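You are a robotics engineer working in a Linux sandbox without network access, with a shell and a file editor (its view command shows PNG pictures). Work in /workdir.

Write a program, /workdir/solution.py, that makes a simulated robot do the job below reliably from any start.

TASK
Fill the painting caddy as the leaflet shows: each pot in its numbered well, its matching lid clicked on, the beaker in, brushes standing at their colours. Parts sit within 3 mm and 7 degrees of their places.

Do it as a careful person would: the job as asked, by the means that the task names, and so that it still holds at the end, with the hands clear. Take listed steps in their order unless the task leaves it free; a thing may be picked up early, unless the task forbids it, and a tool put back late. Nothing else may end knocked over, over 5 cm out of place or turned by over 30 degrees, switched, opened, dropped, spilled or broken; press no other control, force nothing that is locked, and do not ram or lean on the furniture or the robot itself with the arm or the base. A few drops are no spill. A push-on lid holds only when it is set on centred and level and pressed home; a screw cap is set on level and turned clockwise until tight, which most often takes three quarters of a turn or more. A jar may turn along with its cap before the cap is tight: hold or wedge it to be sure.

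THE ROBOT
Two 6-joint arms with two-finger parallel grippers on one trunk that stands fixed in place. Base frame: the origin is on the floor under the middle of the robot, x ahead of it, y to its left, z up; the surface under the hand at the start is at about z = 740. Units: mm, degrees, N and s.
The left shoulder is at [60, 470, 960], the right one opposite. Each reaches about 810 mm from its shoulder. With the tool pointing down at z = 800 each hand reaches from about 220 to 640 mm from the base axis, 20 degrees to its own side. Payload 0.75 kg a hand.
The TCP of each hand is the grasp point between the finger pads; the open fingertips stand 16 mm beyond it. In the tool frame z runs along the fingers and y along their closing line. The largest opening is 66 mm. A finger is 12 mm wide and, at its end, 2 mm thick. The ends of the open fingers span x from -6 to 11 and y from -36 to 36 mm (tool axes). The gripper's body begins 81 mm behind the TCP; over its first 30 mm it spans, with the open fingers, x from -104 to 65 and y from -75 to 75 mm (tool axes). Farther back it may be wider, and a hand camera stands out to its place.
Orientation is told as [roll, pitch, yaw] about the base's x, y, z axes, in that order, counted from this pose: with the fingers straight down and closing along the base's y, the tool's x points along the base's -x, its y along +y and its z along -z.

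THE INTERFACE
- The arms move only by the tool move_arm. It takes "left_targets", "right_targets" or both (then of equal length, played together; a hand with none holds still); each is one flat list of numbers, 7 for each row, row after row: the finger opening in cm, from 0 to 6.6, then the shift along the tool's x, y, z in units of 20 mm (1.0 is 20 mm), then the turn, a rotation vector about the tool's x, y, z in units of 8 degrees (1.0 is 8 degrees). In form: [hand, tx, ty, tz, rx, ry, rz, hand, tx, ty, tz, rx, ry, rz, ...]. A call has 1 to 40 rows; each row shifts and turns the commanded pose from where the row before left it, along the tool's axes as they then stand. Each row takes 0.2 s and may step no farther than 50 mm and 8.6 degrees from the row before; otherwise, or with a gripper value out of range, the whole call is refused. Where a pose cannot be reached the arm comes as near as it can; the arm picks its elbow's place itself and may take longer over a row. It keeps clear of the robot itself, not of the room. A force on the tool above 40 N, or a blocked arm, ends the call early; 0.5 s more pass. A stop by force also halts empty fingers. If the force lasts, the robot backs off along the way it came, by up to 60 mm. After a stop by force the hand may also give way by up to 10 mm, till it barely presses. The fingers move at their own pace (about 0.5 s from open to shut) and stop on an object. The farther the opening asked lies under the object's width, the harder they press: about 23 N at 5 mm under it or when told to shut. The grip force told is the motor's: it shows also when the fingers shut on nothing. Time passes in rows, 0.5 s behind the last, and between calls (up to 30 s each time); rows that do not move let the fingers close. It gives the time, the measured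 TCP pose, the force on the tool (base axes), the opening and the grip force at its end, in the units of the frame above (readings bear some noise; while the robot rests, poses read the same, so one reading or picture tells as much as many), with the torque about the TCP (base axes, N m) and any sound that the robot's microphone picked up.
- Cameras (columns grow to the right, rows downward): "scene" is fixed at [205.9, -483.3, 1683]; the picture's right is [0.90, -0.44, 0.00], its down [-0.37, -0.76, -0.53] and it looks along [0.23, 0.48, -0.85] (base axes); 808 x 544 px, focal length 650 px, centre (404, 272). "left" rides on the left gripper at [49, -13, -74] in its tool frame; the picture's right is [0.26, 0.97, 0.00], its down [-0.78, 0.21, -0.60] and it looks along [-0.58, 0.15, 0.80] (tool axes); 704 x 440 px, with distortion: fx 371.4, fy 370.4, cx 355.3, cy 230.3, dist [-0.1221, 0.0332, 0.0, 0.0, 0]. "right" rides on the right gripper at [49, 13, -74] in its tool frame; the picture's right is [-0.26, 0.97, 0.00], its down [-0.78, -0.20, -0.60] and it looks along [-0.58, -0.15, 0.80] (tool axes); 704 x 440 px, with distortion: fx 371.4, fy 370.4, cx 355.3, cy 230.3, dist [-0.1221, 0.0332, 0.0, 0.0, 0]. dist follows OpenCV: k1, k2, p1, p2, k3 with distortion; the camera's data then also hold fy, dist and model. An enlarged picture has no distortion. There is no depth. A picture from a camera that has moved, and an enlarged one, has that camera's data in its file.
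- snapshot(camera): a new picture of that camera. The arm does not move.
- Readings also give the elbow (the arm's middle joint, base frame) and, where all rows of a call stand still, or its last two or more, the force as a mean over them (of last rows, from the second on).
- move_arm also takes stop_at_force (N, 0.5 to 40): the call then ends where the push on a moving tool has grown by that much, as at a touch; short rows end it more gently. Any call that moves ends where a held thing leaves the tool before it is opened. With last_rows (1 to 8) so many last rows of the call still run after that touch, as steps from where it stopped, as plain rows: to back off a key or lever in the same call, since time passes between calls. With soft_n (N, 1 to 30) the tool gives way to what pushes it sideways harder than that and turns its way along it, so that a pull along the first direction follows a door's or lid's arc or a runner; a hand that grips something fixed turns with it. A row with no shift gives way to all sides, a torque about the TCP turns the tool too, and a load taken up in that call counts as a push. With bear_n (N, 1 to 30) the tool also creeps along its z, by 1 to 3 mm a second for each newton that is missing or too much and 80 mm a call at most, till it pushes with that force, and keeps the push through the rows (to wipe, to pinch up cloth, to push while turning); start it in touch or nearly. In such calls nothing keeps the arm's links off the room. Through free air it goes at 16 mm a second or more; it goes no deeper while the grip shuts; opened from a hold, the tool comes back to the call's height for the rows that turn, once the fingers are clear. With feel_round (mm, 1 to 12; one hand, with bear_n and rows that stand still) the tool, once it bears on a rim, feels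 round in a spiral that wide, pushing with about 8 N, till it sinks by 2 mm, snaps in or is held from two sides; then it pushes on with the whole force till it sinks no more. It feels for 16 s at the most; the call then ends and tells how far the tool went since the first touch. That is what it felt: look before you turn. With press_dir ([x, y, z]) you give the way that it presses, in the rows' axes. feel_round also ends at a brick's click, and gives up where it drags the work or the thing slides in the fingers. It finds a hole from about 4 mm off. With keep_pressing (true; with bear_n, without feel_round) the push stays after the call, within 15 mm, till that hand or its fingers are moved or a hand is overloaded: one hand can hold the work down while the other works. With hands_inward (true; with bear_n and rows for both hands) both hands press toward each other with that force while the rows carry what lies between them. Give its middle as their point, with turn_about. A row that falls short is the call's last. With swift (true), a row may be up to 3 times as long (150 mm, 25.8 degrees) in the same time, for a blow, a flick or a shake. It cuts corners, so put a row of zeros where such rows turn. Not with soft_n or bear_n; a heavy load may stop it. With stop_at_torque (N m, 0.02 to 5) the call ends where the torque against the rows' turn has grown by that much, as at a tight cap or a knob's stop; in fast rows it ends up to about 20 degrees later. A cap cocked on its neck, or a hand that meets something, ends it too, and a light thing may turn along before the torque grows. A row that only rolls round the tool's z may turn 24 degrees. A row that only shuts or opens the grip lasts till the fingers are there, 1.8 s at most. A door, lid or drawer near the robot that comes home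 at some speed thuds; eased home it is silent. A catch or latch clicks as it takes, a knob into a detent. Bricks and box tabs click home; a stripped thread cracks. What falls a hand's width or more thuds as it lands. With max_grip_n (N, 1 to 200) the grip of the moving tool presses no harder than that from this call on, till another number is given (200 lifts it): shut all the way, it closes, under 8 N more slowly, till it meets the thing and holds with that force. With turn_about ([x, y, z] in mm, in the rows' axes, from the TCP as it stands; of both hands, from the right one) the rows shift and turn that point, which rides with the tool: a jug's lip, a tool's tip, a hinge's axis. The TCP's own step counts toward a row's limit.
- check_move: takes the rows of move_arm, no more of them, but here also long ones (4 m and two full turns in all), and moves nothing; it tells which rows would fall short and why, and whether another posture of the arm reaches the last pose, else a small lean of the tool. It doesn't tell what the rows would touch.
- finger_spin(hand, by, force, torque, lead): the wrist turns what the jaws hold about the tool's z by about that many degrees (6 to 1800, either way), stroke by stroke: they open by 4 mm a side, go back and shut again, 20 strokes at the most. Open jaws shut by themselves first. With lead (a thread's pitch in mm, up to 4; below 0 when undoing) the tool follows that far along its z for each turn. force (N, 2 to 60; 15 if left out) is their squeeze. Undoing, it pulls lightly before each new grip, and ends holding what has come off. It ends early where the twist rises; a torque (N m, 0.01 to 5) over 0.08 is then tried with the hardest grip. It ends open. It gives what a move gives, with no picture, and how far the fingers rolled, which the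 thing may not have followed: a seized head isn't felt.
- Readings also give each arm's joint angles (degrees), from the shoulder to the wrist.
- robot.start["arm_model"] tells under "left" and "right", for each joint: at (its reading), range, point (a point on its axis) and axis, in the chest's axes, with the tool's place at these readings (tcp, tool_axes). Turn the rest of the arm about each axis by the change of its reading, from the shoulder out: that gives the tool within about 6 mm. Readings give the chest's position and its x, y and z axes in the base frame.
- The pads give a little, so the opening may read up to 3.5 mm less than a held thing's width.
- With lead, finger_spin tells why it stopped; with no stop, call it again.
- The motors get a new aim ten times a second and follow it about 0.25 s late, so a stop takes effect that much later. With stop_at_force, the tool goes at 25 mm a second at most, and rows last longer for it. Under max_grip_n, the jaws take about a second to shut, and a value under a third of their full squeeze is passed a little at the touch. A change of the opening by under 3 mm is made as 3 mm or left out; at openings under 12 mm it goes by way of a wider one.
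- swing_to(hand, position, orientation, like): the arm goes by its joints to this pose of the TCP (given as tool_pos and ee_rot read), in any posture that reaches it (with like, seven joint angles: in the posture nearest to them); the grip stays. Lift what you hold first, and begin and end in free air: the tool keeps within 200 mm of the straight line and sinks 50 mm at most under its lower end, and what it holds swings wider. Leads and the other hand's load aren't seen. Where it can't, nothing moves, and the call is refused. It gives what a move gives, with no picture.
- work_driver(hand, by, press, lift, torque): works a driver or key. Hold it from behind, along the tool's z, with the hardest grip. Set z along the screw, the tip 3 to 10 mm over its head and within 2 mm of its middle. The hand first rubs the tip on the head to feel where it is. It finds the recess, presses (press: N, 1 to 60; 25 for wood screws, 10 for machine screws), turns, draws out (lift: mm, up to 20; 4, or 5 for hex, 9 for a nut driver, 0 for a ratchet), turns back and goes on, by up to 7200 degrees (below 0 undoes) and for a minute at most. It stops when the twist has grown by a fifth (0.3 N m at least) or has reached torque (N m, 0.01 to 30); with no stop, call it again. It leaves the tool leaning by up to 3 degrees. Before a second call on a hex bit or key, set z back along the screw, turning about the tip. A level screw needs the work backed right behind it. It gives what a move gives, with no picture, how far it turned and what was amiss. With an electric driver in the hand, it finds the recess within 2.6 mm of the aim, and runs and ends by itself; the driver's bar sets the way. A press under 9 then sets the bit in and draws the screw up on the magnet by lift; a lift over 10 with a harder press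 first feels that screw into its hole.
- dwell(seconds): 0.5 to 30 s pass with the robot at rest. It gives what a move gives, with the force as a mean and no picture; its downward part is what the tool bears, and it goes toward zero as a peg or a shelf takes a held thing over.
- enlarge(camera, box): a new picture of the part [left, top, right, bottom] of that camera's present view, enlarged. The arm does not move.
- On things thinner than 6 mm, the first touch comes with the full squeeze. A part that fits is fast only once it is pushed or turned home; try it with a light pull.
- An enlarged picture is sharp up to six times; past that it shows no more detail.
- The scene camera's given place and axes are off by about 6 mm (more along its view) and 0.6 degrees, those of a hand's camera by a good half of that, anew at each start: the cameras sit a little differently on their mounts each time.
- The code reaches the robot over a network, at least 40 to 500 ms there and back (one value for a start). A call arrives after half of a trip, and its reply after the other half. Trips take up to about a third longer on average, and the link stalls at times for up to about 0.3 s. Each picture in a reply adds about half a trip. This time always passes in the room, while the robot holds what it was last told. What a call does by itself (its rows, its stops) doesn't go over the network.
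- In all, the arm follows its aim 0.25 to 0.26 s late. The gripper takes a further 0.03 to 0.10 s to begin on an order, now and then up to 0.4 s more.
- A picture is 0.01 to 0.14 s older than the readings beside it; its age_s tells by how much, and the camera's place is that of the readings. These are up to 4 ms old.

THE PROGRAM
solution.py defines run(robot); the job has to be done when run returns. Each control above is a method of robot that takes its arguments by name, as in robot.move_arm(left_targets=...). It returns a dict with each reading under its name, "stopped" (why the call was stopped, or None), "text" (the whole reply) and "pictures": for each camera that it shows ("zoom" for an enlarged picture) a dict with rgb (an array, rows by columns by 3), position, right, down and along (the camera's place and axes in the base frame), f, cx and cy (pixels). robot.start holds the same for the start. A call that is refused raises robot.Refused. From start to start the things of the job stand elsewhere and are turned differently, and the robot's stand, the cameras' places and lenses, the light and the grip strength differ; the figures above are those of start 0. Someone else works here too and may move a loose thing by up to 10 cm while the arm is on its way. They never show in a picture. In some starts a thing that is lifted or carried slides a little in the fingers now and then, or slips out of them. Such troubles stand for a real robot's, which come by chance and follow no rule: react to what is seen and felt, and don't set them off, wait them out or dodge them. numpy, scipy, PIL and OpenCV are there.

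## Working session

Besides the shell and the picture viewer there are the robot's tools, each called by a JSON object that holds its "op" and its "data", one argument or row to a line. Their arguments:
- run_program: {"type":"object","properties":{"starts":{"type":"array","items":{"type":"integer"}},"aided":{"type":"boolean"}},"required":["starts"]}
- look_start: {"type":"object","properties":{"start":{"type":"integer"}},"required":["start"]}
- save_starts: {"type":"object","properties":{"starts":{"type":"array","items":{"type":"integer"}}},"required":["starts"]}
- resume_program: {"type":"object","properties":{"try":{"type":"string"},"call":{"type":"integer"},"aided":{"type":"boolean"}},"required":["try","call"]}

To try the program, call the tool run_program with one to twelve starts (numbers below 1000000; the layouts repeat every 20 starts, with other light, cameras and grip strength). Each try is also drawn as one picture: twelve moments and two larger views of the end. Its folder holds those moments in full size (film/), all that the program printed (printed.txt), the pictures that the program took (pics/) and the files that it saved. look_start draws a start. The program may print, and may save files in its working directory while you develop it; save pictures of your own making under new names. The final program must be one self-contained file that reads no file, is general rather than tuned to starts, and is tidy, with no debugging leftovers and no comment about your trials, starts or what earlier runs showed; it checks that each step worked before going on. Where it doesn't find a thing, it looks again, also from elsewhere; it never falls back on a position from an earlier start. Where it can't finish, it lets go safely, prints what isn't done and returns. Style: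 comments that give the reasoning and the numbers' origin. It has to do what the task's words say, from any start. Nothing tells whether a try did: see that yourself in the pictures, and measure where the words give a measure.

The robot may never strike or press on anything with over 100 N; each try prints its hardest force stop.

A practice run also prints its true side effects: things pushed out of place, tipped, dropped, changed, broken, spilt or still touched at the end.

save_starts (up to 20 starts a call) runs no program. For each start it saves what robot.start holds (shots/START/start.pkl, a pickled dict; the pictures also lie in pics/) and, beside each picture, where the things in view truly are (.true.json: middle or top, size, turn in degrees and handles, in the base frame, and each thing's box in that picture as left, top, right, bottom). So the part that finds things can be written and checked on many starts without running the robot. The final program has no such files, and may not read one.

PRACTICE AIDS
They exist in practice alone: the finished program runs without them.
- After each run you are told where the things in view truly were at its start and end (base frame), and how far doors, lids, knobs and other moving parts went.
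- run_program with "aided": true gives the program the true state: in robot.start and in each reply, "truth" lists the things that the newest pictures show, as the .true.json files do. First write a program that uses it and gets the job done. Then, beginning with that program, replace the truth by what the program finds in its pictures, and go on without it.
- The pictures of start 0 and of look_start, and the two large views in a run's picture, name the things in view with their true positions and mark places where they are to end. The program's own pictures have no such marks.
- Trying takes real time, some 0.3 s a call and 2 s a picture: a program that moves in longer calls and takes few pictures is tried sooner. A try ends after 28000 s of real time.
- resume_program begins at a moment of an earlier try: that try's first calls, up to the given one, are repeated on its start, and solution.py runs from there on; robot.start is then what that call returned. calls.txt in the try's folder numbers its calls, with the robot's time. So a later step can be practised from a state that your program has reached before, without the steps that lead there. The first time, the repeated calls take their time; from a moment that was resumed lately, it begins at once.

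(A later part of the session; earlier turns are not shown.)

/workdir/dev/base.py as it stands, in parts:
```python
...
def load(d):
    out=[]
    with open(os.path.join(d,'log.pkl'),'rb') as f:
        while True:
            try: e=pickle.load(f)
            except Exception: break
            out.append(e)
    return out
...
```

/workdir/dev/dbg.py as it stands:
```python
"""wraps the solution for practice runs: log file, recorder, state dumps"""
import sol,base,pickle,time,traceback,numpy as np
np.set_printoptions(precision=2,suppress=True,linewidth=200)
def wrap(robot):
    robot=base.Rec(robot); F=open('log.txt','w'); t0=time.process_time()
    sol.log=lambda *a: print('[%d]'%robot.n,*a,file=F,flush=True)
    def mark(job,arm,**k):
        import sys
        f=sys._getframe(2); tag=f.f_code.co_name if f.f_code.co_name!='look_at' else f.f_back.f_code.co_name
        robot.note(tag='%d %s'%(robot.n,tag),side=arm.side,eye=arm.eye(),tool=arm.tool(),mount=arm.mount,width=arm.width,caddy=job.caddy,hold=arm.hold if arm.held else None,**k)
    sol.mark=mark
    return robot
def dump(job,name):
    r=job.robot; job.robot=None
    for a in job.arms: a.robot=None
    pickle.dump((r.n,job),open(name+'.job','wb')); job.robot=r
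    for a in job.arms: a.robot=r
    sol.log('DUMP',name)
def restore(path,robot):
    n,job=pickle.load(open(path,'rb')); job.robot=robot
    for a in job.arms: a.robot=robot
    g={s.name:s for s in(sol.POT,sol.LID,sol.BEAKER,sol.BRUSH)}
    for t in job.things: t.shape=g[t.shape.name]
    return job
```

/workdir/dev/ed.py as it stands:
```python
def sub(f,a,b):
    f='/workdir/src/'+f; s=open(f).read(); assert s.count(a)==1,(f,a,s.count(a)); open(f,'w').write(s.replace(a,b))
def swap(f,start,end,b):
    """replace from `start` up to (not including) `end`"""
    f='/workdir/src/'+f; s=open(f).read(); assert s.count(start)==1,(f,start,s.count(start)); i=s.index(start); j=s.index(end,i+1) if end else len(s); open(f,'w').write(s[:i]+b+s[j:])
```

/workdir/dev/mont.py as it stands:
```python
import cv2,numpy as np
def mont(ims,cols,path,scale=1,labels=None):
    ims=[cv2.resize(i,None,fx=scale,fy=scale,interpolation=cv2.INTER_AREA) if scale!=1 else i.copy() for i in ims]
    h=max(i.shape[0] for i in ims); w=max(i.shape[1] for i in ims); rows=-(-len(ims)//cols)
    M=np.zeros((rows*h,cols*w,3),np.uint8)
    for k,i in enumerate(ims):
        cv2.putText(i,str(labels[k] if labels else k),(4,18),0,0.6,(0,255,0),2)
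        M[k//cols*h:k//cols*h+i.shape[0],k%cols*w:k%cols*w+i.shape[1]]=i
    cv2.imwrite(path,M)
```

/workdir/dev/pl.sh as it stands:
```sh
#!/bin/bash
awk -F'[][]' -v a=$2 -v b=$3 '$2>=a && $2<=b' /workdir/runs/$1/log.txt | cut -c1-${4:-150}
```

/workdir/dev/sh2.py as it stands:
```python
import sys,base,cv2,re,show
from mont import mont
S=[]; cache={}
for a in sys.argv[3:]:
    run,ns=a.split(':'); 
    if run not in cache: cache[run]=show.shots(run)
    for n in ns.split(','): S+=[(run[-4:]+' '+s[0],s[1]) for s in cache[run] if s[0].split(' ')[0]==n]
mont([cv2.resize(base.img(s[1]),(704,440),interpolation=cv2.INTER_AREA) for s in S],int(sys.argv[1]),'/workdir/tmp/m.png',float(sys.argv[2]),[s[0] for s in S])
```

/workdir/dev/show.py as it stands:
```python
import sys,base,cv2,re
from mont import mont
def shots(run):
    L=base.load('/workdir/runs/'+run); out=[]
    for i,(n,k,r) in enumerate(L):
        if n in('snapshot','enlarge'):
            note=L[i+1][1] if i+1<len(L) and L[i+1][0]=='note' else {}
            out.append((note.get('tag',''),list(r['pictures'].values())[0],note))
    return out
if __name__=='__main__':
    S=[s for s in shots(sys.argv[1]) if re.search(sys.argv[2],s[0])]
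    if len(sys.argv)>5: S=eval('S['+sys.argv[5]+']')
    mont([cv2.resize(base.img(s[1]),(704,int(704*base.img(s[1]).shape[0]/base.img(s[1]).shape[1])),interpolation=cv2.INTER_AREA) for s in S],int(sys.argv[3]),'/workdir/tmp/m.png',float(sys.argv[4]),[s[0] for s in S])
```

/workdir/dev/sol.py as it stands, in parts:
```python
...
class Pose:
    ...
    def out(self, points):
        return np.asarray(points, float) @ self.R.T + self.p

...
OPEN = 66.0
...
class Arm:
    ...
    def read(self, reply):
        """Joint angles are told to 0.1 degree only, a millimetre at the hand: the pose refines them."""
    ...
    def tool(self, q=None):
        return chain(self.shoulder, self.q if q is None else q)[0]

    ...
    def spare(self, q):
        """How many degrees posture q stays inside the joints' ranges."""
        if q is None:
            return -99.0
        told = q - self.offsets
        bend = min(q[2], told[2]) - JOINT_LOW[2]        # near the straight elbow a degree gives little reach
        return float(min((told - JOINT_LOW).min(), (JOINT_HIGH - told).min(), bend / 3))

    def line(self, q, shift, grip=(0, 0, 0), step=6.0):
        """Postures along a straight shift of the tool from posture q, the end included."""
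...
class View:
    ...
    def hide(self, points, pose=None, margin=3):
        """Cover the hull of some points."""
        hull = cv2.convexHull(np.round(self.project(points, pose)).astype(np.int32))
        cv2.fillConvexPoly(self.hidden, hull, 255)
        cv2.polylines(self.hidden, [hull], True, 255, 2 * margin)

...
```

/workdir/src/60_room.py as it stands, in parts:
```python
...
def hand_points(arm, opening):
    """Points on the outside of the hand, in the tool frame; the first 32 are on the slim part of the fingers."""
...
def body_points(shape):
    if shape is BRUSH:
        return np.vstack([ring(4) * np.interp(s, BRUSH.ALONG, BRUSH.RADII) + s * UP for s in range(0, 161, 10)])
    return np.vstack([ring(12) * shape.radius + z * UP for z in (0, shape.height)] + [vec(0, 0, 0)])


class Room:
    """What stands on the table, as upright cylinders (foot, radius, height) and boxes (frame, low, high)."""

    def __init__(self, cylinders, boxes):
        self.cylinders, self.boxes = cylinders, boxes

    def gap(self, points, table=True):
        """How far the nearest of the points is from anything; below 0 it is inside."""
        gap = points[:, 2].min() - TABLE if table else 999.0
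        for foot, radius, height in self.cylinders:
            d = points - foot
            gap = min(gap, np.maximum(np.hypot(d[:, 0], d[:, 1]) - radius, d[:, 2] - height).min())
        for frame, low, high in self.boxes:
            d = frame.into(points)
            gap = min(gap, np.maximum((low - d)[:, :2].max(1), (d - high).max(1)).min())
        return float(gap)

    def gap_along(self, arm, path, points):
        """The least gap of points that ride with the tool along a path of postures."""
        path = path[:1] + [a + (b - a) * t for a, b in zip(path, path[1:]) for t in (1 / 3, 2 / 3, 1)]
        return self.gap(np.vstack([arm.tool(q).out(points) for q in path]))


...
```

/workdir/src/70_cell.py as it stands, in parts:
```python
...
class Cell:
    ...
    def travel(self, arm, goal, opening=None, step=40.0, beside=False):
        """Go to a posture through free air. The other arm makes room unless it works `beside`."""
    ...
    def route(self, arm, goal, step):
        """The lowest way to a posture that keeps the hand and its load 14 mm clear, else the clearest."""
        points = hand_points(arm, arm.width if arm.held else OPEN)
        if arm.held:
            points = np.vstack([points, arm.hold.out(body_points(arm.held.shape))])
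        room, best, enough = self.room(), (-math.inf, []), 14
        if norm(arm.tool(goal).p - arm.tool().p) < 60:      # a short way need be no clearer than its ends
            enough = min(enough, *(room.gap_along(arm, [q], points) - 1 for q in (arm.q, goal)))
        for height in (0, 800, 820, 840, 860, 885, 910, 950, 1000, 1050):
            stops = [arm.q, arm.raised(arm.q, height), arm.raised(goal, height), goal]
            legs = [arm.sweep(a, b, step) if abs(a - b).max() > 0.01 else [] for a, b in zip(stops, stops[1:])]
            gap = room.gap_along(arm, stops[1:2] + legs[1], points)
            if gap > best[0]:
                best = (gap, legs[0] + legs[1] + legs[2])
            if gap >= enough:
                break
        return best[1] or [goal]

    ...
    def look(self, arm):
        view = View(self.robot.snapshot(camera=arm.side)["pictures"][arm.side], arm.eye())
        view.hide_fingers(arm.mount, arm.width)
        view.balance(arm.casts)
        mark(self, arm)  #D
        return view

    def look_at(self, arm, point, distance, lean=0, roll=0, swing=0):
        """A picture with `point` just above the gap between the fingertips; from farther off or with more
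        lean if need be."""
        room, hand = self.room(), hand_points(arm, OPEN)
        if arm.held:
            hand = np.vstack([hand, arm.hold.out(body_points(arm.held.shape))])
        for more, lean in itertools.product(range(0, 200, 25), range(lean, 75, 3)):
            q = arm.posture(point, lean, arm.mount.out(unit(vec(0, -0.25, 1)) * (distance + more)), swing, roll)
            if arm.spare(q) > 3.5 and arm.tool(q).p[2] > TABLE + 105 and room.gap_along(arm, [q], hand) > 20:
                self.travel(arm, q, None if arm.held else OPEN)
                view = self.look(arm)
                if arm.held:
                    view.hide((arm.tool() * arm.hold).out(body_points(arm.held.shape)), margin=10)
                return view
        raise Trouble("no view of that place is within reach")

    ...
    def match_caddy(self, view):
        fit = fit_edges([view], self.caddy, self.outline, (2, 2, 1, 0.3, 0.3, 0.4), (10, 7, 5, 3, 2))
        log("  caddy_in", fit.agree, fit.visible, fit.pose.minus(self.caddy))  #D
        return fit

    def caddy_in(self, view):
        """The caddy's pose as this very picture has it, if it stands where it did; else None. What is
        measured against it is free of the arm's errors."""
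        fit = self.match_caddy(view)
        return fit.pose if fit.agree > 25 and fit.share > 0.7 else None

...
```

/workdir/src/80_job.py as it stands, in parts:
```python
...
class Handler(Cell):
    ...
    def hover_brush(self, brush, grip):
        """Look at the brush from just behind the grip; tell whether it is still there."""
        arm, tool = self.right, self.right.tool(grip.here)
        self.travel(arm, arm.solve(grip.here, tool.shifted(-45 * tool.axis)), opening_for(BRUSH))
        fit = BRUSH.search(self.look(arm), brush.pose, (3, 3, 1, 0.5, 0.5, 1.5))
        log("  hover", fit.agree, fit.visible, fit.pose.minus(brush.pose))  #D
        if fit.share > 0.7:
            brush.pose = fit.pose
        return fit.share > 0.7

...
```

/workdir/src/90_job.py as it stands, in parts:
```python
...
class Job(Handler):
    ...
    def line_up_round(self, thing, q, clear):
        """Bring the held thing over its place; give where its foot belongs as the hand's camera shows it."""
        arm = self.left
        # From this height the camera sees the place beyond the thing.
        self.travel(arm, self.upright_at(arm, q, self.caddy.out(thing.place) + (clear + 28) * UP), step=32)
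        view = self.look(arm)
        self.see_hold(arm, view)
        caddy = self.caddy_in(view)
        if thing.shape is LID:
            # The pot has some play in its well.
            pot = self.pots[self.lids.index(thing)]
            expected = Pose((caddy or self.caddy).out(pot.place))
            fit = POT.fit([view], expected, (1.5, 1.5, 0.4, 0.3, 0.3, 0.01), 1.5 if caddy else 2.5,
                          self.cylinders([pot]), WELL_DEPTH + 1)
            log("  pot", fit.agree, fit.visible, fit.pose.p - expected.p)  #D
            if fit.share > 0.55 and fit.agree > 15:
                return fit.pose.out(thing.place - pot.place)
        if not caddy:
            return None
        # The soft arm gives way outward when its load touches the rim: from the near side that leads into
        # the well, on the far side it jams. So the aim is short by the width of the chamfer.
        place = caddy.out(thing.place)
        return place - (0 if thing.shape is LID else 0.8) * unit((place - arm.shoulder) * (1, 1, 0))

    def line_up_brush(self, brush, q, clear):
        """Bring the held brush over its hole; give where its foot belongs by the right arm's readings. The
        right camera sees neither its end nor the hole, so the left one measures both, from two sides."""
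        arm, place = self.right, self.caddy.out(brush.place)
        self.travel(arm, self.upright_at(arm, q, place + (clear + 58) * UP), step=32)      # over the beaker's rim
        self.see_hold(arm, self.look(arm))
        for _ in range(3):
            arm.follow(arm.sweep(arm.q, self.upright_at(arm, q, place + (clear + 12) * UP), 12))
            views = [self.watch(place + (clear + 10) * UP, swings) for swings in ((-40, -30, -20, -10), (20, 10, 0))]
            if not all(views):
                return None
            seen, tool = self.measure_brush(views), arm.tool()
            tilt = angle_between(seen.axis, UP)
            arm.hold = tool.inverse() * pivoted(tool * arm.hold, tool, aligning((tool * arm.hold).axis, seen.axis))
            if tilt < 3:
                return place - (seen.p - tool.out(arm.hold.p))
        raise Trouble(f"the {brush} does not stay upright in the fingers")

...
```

View /workdir/tmp/m.png

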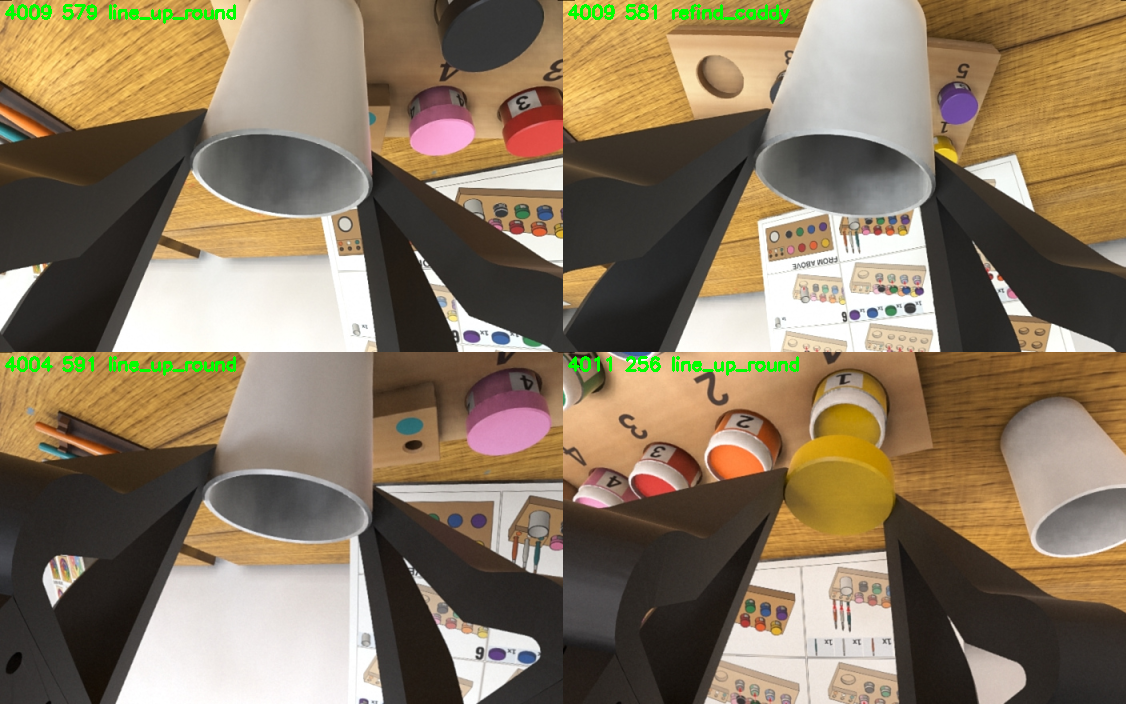

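```bash
cd /workdir/dev; cat > t37.py <<'E'
import glob,re,numpy as np,collections,sys
R=collections.defaultdict(list)
for d in sorted(glob.glob('../runs/'+sys.argv[1]+'*')):
    try: L=open(d+'/log.txt').read().splitlines()
    except: continue
    cur=''
    for i,l in enumerate(L):
        if '=====' in l: cur=l.split()[-1]; col=l.split()[-2]
        m=re.match(r'\[(\d+)\]   (hover|close|hold|pot|brush) (\d+) (\d+) ',l)
        if m: R[m[2],cur].append((round(int(m[3])/max(1,int(m[4])),2),int(m[3]),d[8:11]+d[-5:],m[1],col))
        m=re.match(r'\[(\d+)\]   check (\w+) (\w+) (\d+) (\d+) ',l)
        if m: R['check',m[3]].append((round(int(m[4])/max(1,int(m[5])),2),int(m[4]),d[8:11]+d[-5:],m[1],m[2]))
for k,v in sorted(R.items()):
    lim={'hover':.72,'close':.66,'hold':.58,'pot':.65,'brush':.68,'check':.62}[k[0]]
    near=[x for x in sorted(v) if .38<x[0]<lim]
    print(k,len(v),np.percentile([x[0] for x in v],[1,5,25,50]).round(2),'low',sum(x[0]<=.38 for x in v),'near',len(near))
    if k[0]!='check': print('    ',' '.join('%s:%s/%s=%.2f'%(x[2],x[3],x[4],x[0]) for x in near[:9]))
E
python3 t37.py '03[2-9]'
```

```text
('brush', 'brush') 165 [0.76 0.81 0.88 0.91] low 0 near 1
     039t4003:631/teal=0.61
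('check', 'beaker') 139 [0.   0.   0.98 0.99] low 17 near 0
('check', 'brush') 475 [0.   0.   0.   0.87] low 166 near 0
('check', 'lid') 831 [0.   0.82 0.9  0.93] low 33 near 0
('check', 'pot') 492 [0.16 0.8  0.89 0.92] low 12 near 0
('close', 'beaker') 71 [0.83 0.84 0.97 0.99] low 0 near 0
     
('close', 'brush') 152 [0.74 0.76 0.79 0.81] low 0 near 0
     
('close', 'lid') 698 [0.83 0.9  0.94 0.96] low 4 near 1
     039t4002:364/pink=0.39
('close', 'pot') 508 [0.75 0.85 0.9  0.94] low 5 near 0
     
('hold', 'beaker') 136 [0.74 0.78 0.87 0.89] low 0 near 0
     
('hold', 'brush') 223 [0.66 0.72 0.8  0.86] low 0 near 0
     
('hold', 'lid') 697 [0.79 0.87 0.92 0.96] low 1 near 2
     033t3015:316/red=0.39 033t3015:324/red=0.42
('hold', 'pot') 548 [0.59 0.64 0.76 0.83] low 0 near 3
     037t3030:180/pink=0.53 036t3030:257/pink=0.54 036t3030:278/pink=0.54
('hover', 'beaker') 71 [0.88 0.92 0.99 0.99] low 0 near 0
     
('hover', 'brush') 152 [0.69 0.74 0.81 0.83] low 0 near 4
     039t4011:564/teal=0.65 036t3033:667/teal=0.67 036t3033:671/teal=0.71 036t3031:601/teal=0.71
('hover', 'lid') 706 [0.38 0.9  0.95 0.97] low 8 near 4
     032t3015:494/black=0.39 033t3028:261/yellow=0.41 033t3025:312/orange=0.42 032t3009:347/orange=0.70
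('hover', 'pot') 516 [0.28 0.81 0.88 0.91] low 12 near 1
     036t3030:49/yellow=0.44
('pot', 'lid') 395 [0.81 0.83 0.89 0.91] low 0 near 0
     
```

```bash
cd /workdir/dev; bash pl.sh 039_start4011 558 572 150; bash pl.sh 036_start3033 662 674 150; bash pl.sh 039_start4003 618 646 150; python3 sh2.py 2 0.8 039_start4011:564 036_start3033:667 039_start4003:629,631
```

```text
[559]   caddy_in 99 102 [-0.01 -0.18 -0.25  0.04  0.12 -0.02]
[559]   check white beaker 83 84 [ 0.27  0.08  0.16 -0.03 -0.06  0.  ] white
[559] DUMP white_beaker
[559] ===== teal brush
[562]   seen white brush [ 333.31 -305.79  757.33] 78 83 195 [-1.78 -0.07  2.67]
[562]   seen teal brush [ 358.27 -269.72  759.65] 97 112 194 [-1.05 -0.93  4.49]
[564]   hover 44 68 [ 0.36  4.46 -0.42  0.09  0.14 -0.03]
[566]   seen teal brush [ 358.15 -268.34  754.84] 99 112 205 [-0.12  1.38 -4.81]
[568]   hover 57 68 [-1.36  0.36 -0.21  0.02  0.03  0.11]
[568] fetch teal brush True [11.74 43.53 88.81 21.68 71.37 33.09] [39.93 61.6  47.4  -0.   11.    0.  ]
[570]   close 61 72 [ 0.7  -0.5  -0.31  0.01  0.02 -0.02]
[662]   caddy_in 86 87 [-1.18  1.23 -0.82  0.08  0.24  0.1 ]
[662]   check white beaker 81 84 [-0.07  0.54  0.67 -0.14  0.12 -0.  ] white
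[662] DUMP white_beaker
[662] ===== teal brush
[665]   seen teal brush [ 493.25 -395.38  756.06] 89 98 197 [-1.63  1.88 -0.41]
[665]   seen white brush [ 482.45 -437.65  757.83] 85 95 200 [-0.16  1.97  2.03]
[665]   seen orange brush [ 504.66 -351.79  757.42] 96 112 201 [-2.26  2.02  0.56]
[667]   hover 47 70 [ 0.81  0.5  -0.56  0.05  0.16 -0.48]
[669]   seen teal brush [ 493.14 -396.04  755.96] 88 98 196 [-0.11 -0.66 -0.1 ]
[669]   seen white brush [ 482.94 -438.37  757.99] 83 95 198 [ 0.48 -0.71  0.16]
[671]   hover 51 72 [ 0.75  0.66 -0.84  0.07  0.25 -0.22]
[671] fetch teal brush True [ 3.54 61.08 47.73  4.87 85.42 18.07] [ 30.49  42.2  100.94 -32.83 -41.91  19.67]
[673]   close 53 72 [ 1.07 -0.43 -1.17  0.03  0.1  -0.21]
[618]   hover 61 74 [ 0.07  0.77 -0.19 -0.02  0.04 -0.19]
[618] fetch teal brush True [18.81 60.05 52.44 -1.5  92.46 -3.27] [ 34.74  62.67  48.5   74.35  18.66 -82.21]
[620]   close 62 77 [ 0.14 -0.    0.36  0.02 -0.05  0.03]
[623]   shut [-0.13  0.18  0.08] 11.2
[626]   hold 50 60 0 0 [ 0.82 -0.47 -0.06  1.26 -1.39 -0.  ] 11.2
[629]   caddy_in 154 181 [ 0.27  1.43 -0.34 -0.04  0.04 -0.01]
[631]   caddy_in 98 121 [-0.5   0.93  0.34 -0.08 -0.02  0.16]
[631]   brush 112 184 [ 8.5  -6.15 -3.06 -0.96  2.15  0.01] -12
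[640]   ready [-0.44 -0.72 -1.28]
[641]   pushed 1 [0.55 0.55 1.8 ] [-10.5  -5.5   5.7] 11.2 False
[642]   pushed 3 [ 5.55  9.18 26.15] [ 0.3  0.7 10.8] 11.4 False
[646]   hold 55 62 0 0 [ 1.8  -2.24 -0.86 -1.12 -1.38 -0.  ] 11.4
```

View /workdir/tmp/m.png

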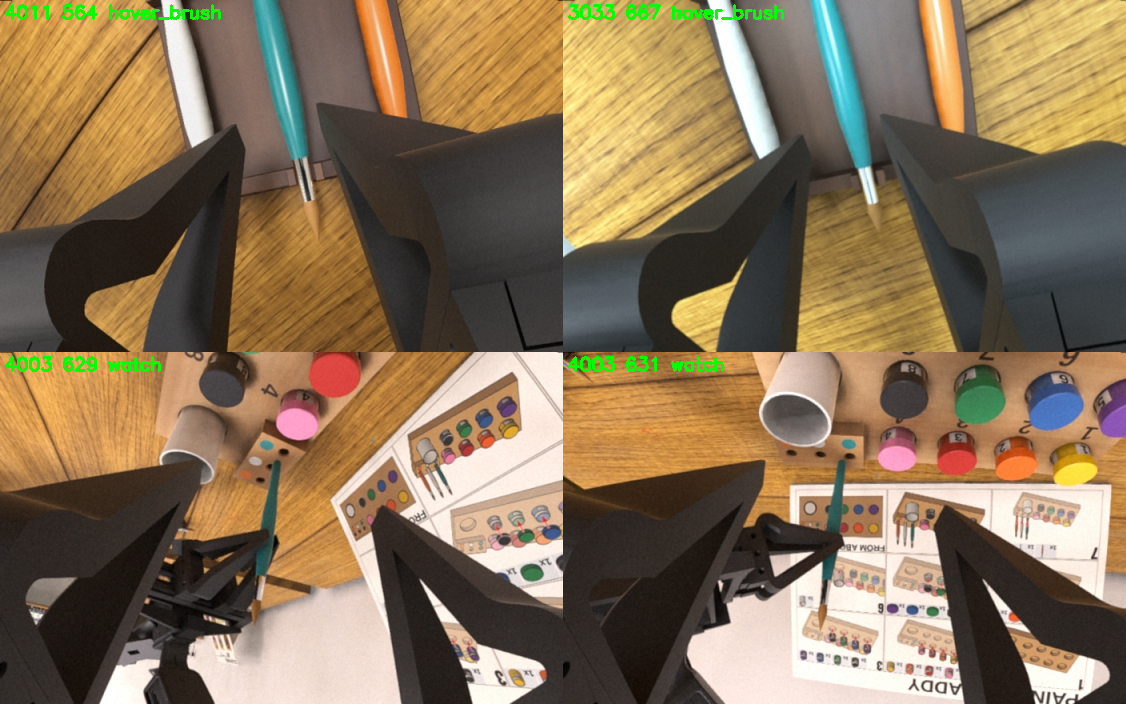

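```bash
cd /workdir/dev; python3 - <<'E'
from ed import *
sub('../src/80_job.py','''        if fit.share > 0.7:
            brush.pose = fit.pose
        return fit.share > 0.7''','''        if fit.share > 0.6:
            brush.pose = fit.pose
        return fit.share > 0.6''')
# hand and load
sub('../src/60_room.py','''class Room:''','''def bulk_points(arm):
    """Points on the hand and on what it holds, in the tool frame."""
    if not arm.held:
        return hand_points(arm, OPEN)
    return np.vstack([hand_points(arm, arm.width), arm.hold.out(body_points(arm.held.shape))])


class Room:''')
sub('../src/70_cell.py','''        points = hand_points(arm, arm.width if arm.held else OPEN)
        if arm.held:
            points = np.vstack([points, arm.hold.out(body_points(arm.held.shape))])
        room, best, enough = self.room(), (-math.inf, []), 14
''','''        room, points, best, enough = self.room(), bulk_points(arm), (-math.inf, []), 14
''')
sub('../src/70_cell.py','''    def look_at(self, arm, point''','''    def look_past_load(self, arm):
        """A picture in which what the hand holds is covered."""
        view = self.look(arm)
        if arm.held:
            view.hide((arm.tool() * arm.hold).out(body_points(arm.held.shape)), margin=8)
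        return view

    def look_at(self, arm, point''')
sub('../src/70_cell.py','''        room, hand = self.room(), hand_points(arm, OPEN)
        if arm.held:
            hand = np.vstack([hand, arm.hold.out(body_points(arm.held.shape))])
''','''        room, hand = self.room(), bulk_points(arm)
''')
sub('../src/70_cell.py','''                view = self.look(arm)
                if arm.held:
                    view.hide((arm.tool() * arm.hold).out(body_points(arm.held.shape)), margin=10)
                return view
''','''                return self.look_past_load(arm)
''')
sub('../src/90_job.py','''        view = self.look(arm)
        view.hide((arm.tool() * arm.hold).out(body_points(arm.held.shape)), margin=6)
        fit = self.match_caddy(view)
''','''        fit = self.match_caddy(self.look_past_load(arm))
''')
sub('../src/90_job.py','''        if not caddy:
            return None
        # The soft arm''','''        if not caddy and self.match_caddy(view).visible < 45:
            caddy = self.caddy_from_aside(arm)
        if not caddy:
            return None
        # The soft arm''')
sub('../src/90_job.py','''    def line_up_brush(self''','''    def caddy_from_aside(self, arm):
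        """The caddy's pose as seen from a little to one side, where the load hides too many of its edges."""
        over, caddy = arm.q, None
        for aside in (45, -45):
            q = arm.line(over, self.caddy.R @ (aside, 0, 25))[-1]
            if not caddy and arm.spare(q) > 1 and self.room().gap_along(arm, [q], bulk_points(arm)) > 10:
                self.travel(arm, q, step=32)
                caddy = self.caddy_in(self.look_past_load(arm))
        self.travel(arm, over, step=32)
        return caddy

    def line_up_brush(self''')
sub('dbg.py',"tag=f.f_code.co_name if f.f_code.co_name!='look_at' else f.f_back.f_code.co_name","f=f.f_back if f.f_code.co_name=='look_past_load' else f; tag=f.f_code.co_name if f.f_code.co_name!='look_at' else f.f_back.f_code.co_name")
E
python3 build.py; python3 lint.py; cat e11.py; echo "import sys; sys.path.insert(0,'/workdir/dev'); import e11
def run(robot): e11.resume(robot,'039_start4009/black_lid',['white beaker'])" > ../solution.py; grep DUMP ../runs/039_start4009/log.txt | sed -n 15,18p
```

```text
2217 lines; longest 120 over 120: 0
unused def run
import dbg,sol,traceback,time
def resume(robot,path,names):
    robot=dbg.wrap(robot); J=dbg.restore('/workdir/runs/'+path+'.job',robot); sol.dump=dbg.dump
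    try:
        for t in J.things:
            if str(t) in names: sol.log('RESULT',t,J.persist(J.fit_in,t))
    except Exception: sol.log('FAILED',traceback.format_exc())
[488] DUMP blue_lid
[532] DUMP green_lid
[568] DUMP black_lid
[701] DUMP white_beakerTraceback (most recent call last):
  File "<stdin>", line 65, in <module>
  File "/workdir/dev/ed.py", line 2, in sub
    f='/workdir/src/'+f; s=open(f).read(); assert s.count(a)==1,(f,a,s.count(a)); open(f,'w').write(s.replace(a,b))
                           ~~~~^^^
FileNotFoundError: [Errno 2] No such file or directory: '/workdir/src/dbg.py'
```

```bash
cd /workdir/dev; python3 - <<'E'
from ed import *
sub('../dev/dbg.py',"tag=f.f_code.co_name if f.f_code.co_name!='look_at' else f.f_back.f_code.co_name","f=f.f_back if f.f_code.co_name=='look_past_load' else f; tag=f.f_code.co_name if f.f_code.co_name!='look_at' else f.f_back.f_code.co_name")
E
grep -n "caddy_from_aside" sol.py
```

```text
1974:            caddy = self.caddy_from_aside(arm)
1982:    def caddy_from_aside(self, arm):
```

{"op": "resume_program", "data": {
  "try": "039_start4009",
  "call": 568
}}

```text
start 4009: the program ran to its end; ended at 871 s after 26 calls; force stops 0; side effects: none; picture: runs/040_start4009/film.png
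truly, at the start (base frame, mm): painting caddy middle [575.0, 106.0, 764.0], turned -114.0 degrees; yellow paint pot middle [621.0, 428.0, 758.0], turned -60.0 degrees; orange paint pot middle [410.0, 390.0, 758.0], turned -71.0 degrees; red paint pot middle [631.0, 534.0, 758.0], turned -43.0 degrees; pink paint pot middle [369.0, 211.0, 758.0], turned -153.0 degrees; purple paint pot middle [526.0, 569.0, 758.0], turned -89.0 degrees; blue paint pot middle [544.0, 457.0, 758.0], turned -59.0 degrees; green paint pot middle [426.0, 334.0, 758.0], turned -109.0 degrees; black paint pot middle [573.0, 362.0, 758.0], turned -60.0 degrees; rinse beaker middle [696.0, 393.0, 775.0], turned -99.0 degrees; teal class brush middle [483.0, -338.0, 756.0], turned -99.0 degrees; white class brush middle [477.0, -381.0, 756.0], turned -99.0 degrees; orange class brush middle [490.0, -293.0, 756.0], turned -99.0 degrees; yellow pot lid middle [532.0, -193.0, 745.0], turned -83.0 degrees; orange pot lid middle [670.0, -123.0, 745.0], turned -78.0 degrees; red pot lid middle [417.0, -119.0, 745.0], turned -121.0 degrees
truly, at the end (base frame, mm): painting caddy middle [574.0, 106.0, 764.0], turned -113.0 degrees; yellow paint pot middle [663.0, 207.0, 774.0], turned -65.0 degrees; orange paint pot middle [641.0, 156.0, 774.0], turned -88.0 degrees; red paint pot middle [619.0, 104.0, 774.0], turned -68.0 degrees; pink paint pot middle [597.0, 52.0, 774.0], turned -152.0 degrees; purple paint pot middle [601.0, 234.0, 774.0], turned -123.0 degrees; blue paint pot middle [579.0, 183.0, 774.0], turned -87.0 degrees; green paint pot middle [557.0, 131.0, 774.0], turned -109.0 degrees; black paint pot middle [535.0, 79.0, 774.0], turned -74.0 degrees; rinse beaker middle [501.0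, 11.0, 791.0], turned -139.0 degrees; teal class brush middle [483.0, -338.0, 756.0], turned -99.0 degrees; white class brush middle [477.0, -381.0, 756.0], turned -99.0 degrees; orange class brush middle [490.0, -293.0, 756.0], turned -99.0 degrees; yellow pot lid middle [663.0, 207.0, 790.0], turned -34.0 degrees; orange pot lid middle [641.0, 156.0, 790.0], turned 1.0 degrees; red pot lid middle [619.0, 104.0, 790.0], turned -65.0 degrees
```

```bash
cd /workdir/dev; cut -c1-150 ../runs/040_start4009/log.txt; python3 show.py 040_start4009 'aside|line_up' 2 0.7
```

```text
[0] ===== white beaker
[2]   hover 94 94 [ 0.73 -0.51 -1.65] white
[2] fetch white beaker [-6.9  51.2  61.74  0.   39.06 -0.  ] [-46.03  48.54  63.33   0.    40.12  -0.  ]
[4]   close 95 97 [-0.12 -0.12 -0.16  0.07  0.02 -0.  ]
[12]   shut [-0.52  0.48  0.2 ] 50.2
[15]   hold 71 80 0 0 [-0.36  0.55  0.29  0.02 -0.12  0.  ] 50.2
[15]   caddy_in 20 24 [-0.77 -0.52  0.37 -0.13  0.1   0.11]
[15]   caddy_in 20 24 [-0.77 -0.52  0.37 -0.13  0.1   0.11]
[17]   caddy_in 93 95 [-0.65 -0.54  0.18 -0.26  0.1   0.35]
[19]   ready [0.38 0.12 0.39]
[20]   pushed 1 [-0.89  0.22 -0.89] [ 1.6 -2.2  3.2] 50.2 False
[21]   pushed 3 [-0.6  -0.24  0.44] [ 0.2 -1.1  6.1] 50.2 False
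[22]   caddy_in 11 11 [-0.75 -1.4   0.2  -0.02  0.05  0.09]
[26]   caddy_in 92 94 [-0.58 -0.37  0.23 -0.12  0.24  0.36]
[26]   check white beaker 87 87 [-0.32  0.06  0.31 -0.26  0.11 -0.  ] white
[26] RESULT white beaker True
```

View /workdir/tmp/m.png

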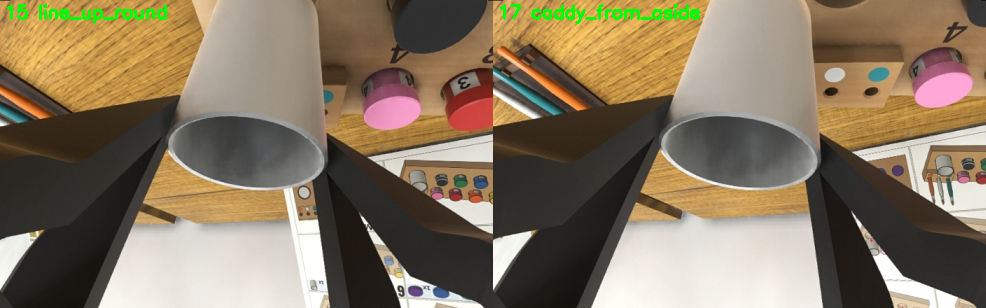

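```bash
cd /workdir/dev; cat > t38.py <<'E'
import glob,pickle,numpy as np,os,base
ran={int(d.split('start')[1]) for d in glob.glob('../runs/0[23]*')}
R=[]
for d in sorted(glob.glob('../shots/*')):
    s=pickle.load(open(d+'/start.pkl','rb')); P=s['pictures']; n=int(d.split('/')[-1])
    R.append((n,P['left']['f'],P['right']['f'],np.median(P['left']['rgb'].max(2)),np.median(P['right']['rgb'].max(2)),(P['left']['rgb'].max(2)>250).mean(),n in ran))
A=np.array(R,float); print(len(A)); print(np.percentile(A[:,1:6],[0,5,25,50,75,95,100],axis=0).round(2))
for k,name in((1,'left f'),(2,'right f'),(3,'left bright'),(4,'right bright')):
    o=np.argsort(A[:,k]); f=lambda i:'%d%s:%.0f'%(A[i,0],'*'*int(A[i,6]),A[i,k])
    print(name,[f(i) for i in o[:6]],[f(i) for i in o[-6:]])
L=pickle.load(open('../runs/039_start4009/log.pkl','rb'))[2]['pictures']; print({c:p['f'] for c,p in L.items()})
F=[]
for d in glob.glob('../runs/03[2369]*'):
    L=pickle.load(open(d+'/log.pkl','rb'))[2]['pictures']; F.append((round(L['left']['f']),round(L['right']['f']),d[-4:]))
print(sorted(F)[:4],sorted(F)[-6:],sorted(F,key=lambda x:x[1])[:4],sorted(F,key=lambda x:x[1])[-6:])
E
python3 t38.py
```

```text
120
[[3.7140e+02 3.7140e+02 1.3500e+02 1.4300e+02 0.0000e+00]
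 [3.7140e+02 3.7140e+02 1.4500e+02 1.5900e+02 0.0000e+00]
 [3.7140e+02 3.7140e+02 1.5775e+02 1.7475e+02 0.0000e+00]
 [3.7140e+02 3.7140e+02 1.6900e+02 1.8650e+02 2.0000e-02]
 [3.7140e+02 3.7140e+02 1.8225e+02 1.9600e+02 6.0000e-02]
 [3.7140e+02 3.7140e+02 2.0345e+02 2.1405e+02 1.5000e-01]
 [3.7140e+02 3.7140e+02 2.4400e+02 2.4800e+02 4.3000e-01]]
left f ['0:371', '1:371', '10:371', '1000*:371', '1001:371', '1002:371'] ['4:371', '5:371', '6:371', '7:371', '8:371', '9:371']
right f ['0:371', '1:371', '10:371', '1000*:371', '1001:371', '1002:371'] ['4:371', '5:371', '6:371', '7:371', '8:371', '9:371']
left bright ['1029:135', '1038*:136', '1072:138', '1098:140', '1074:142', '1065*:145'] ['1087:212', '1075:214', '1047:221', '1084:224', '1078*:232', '1015*:244']
right bright ['1036:143', '1064:152', '1054:158', '1041:158', '1047:159', '1029:159'] ['1014:215', '1089:217', '1061:227', '0:231', '1065*:232', '1059*:248']
{'scene': 604.5, 'right': 371.4, 'left': 371.4}
[(371, 371, '1078'), (371, 371, '3007'), (371, 371, '3008'), (371, 371, '3009')] [(371, 371, '4006'), (371, 371, '4007'), (371, 371, '4008'), (371, 371, '4009'), (371, 371, '4010'), (371, 371, '4011')] [(371, 371, '3035'), (371, 371, '3019'), (371, 371, '3026'), (371, 371, '3009')] [(371, 371, '3015'), (371, 371, '3007'), (371, 371, '1078'), (371, 371, '3039'), (371, 371, '4002'), (371, 371, '3015')]
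```

```bash
cd /workdir/dev; echo "import sys; sys.path.insert(0,'/workdir/dev'); from e9 import run" > ../solution.py
```

```text
(no output)
```

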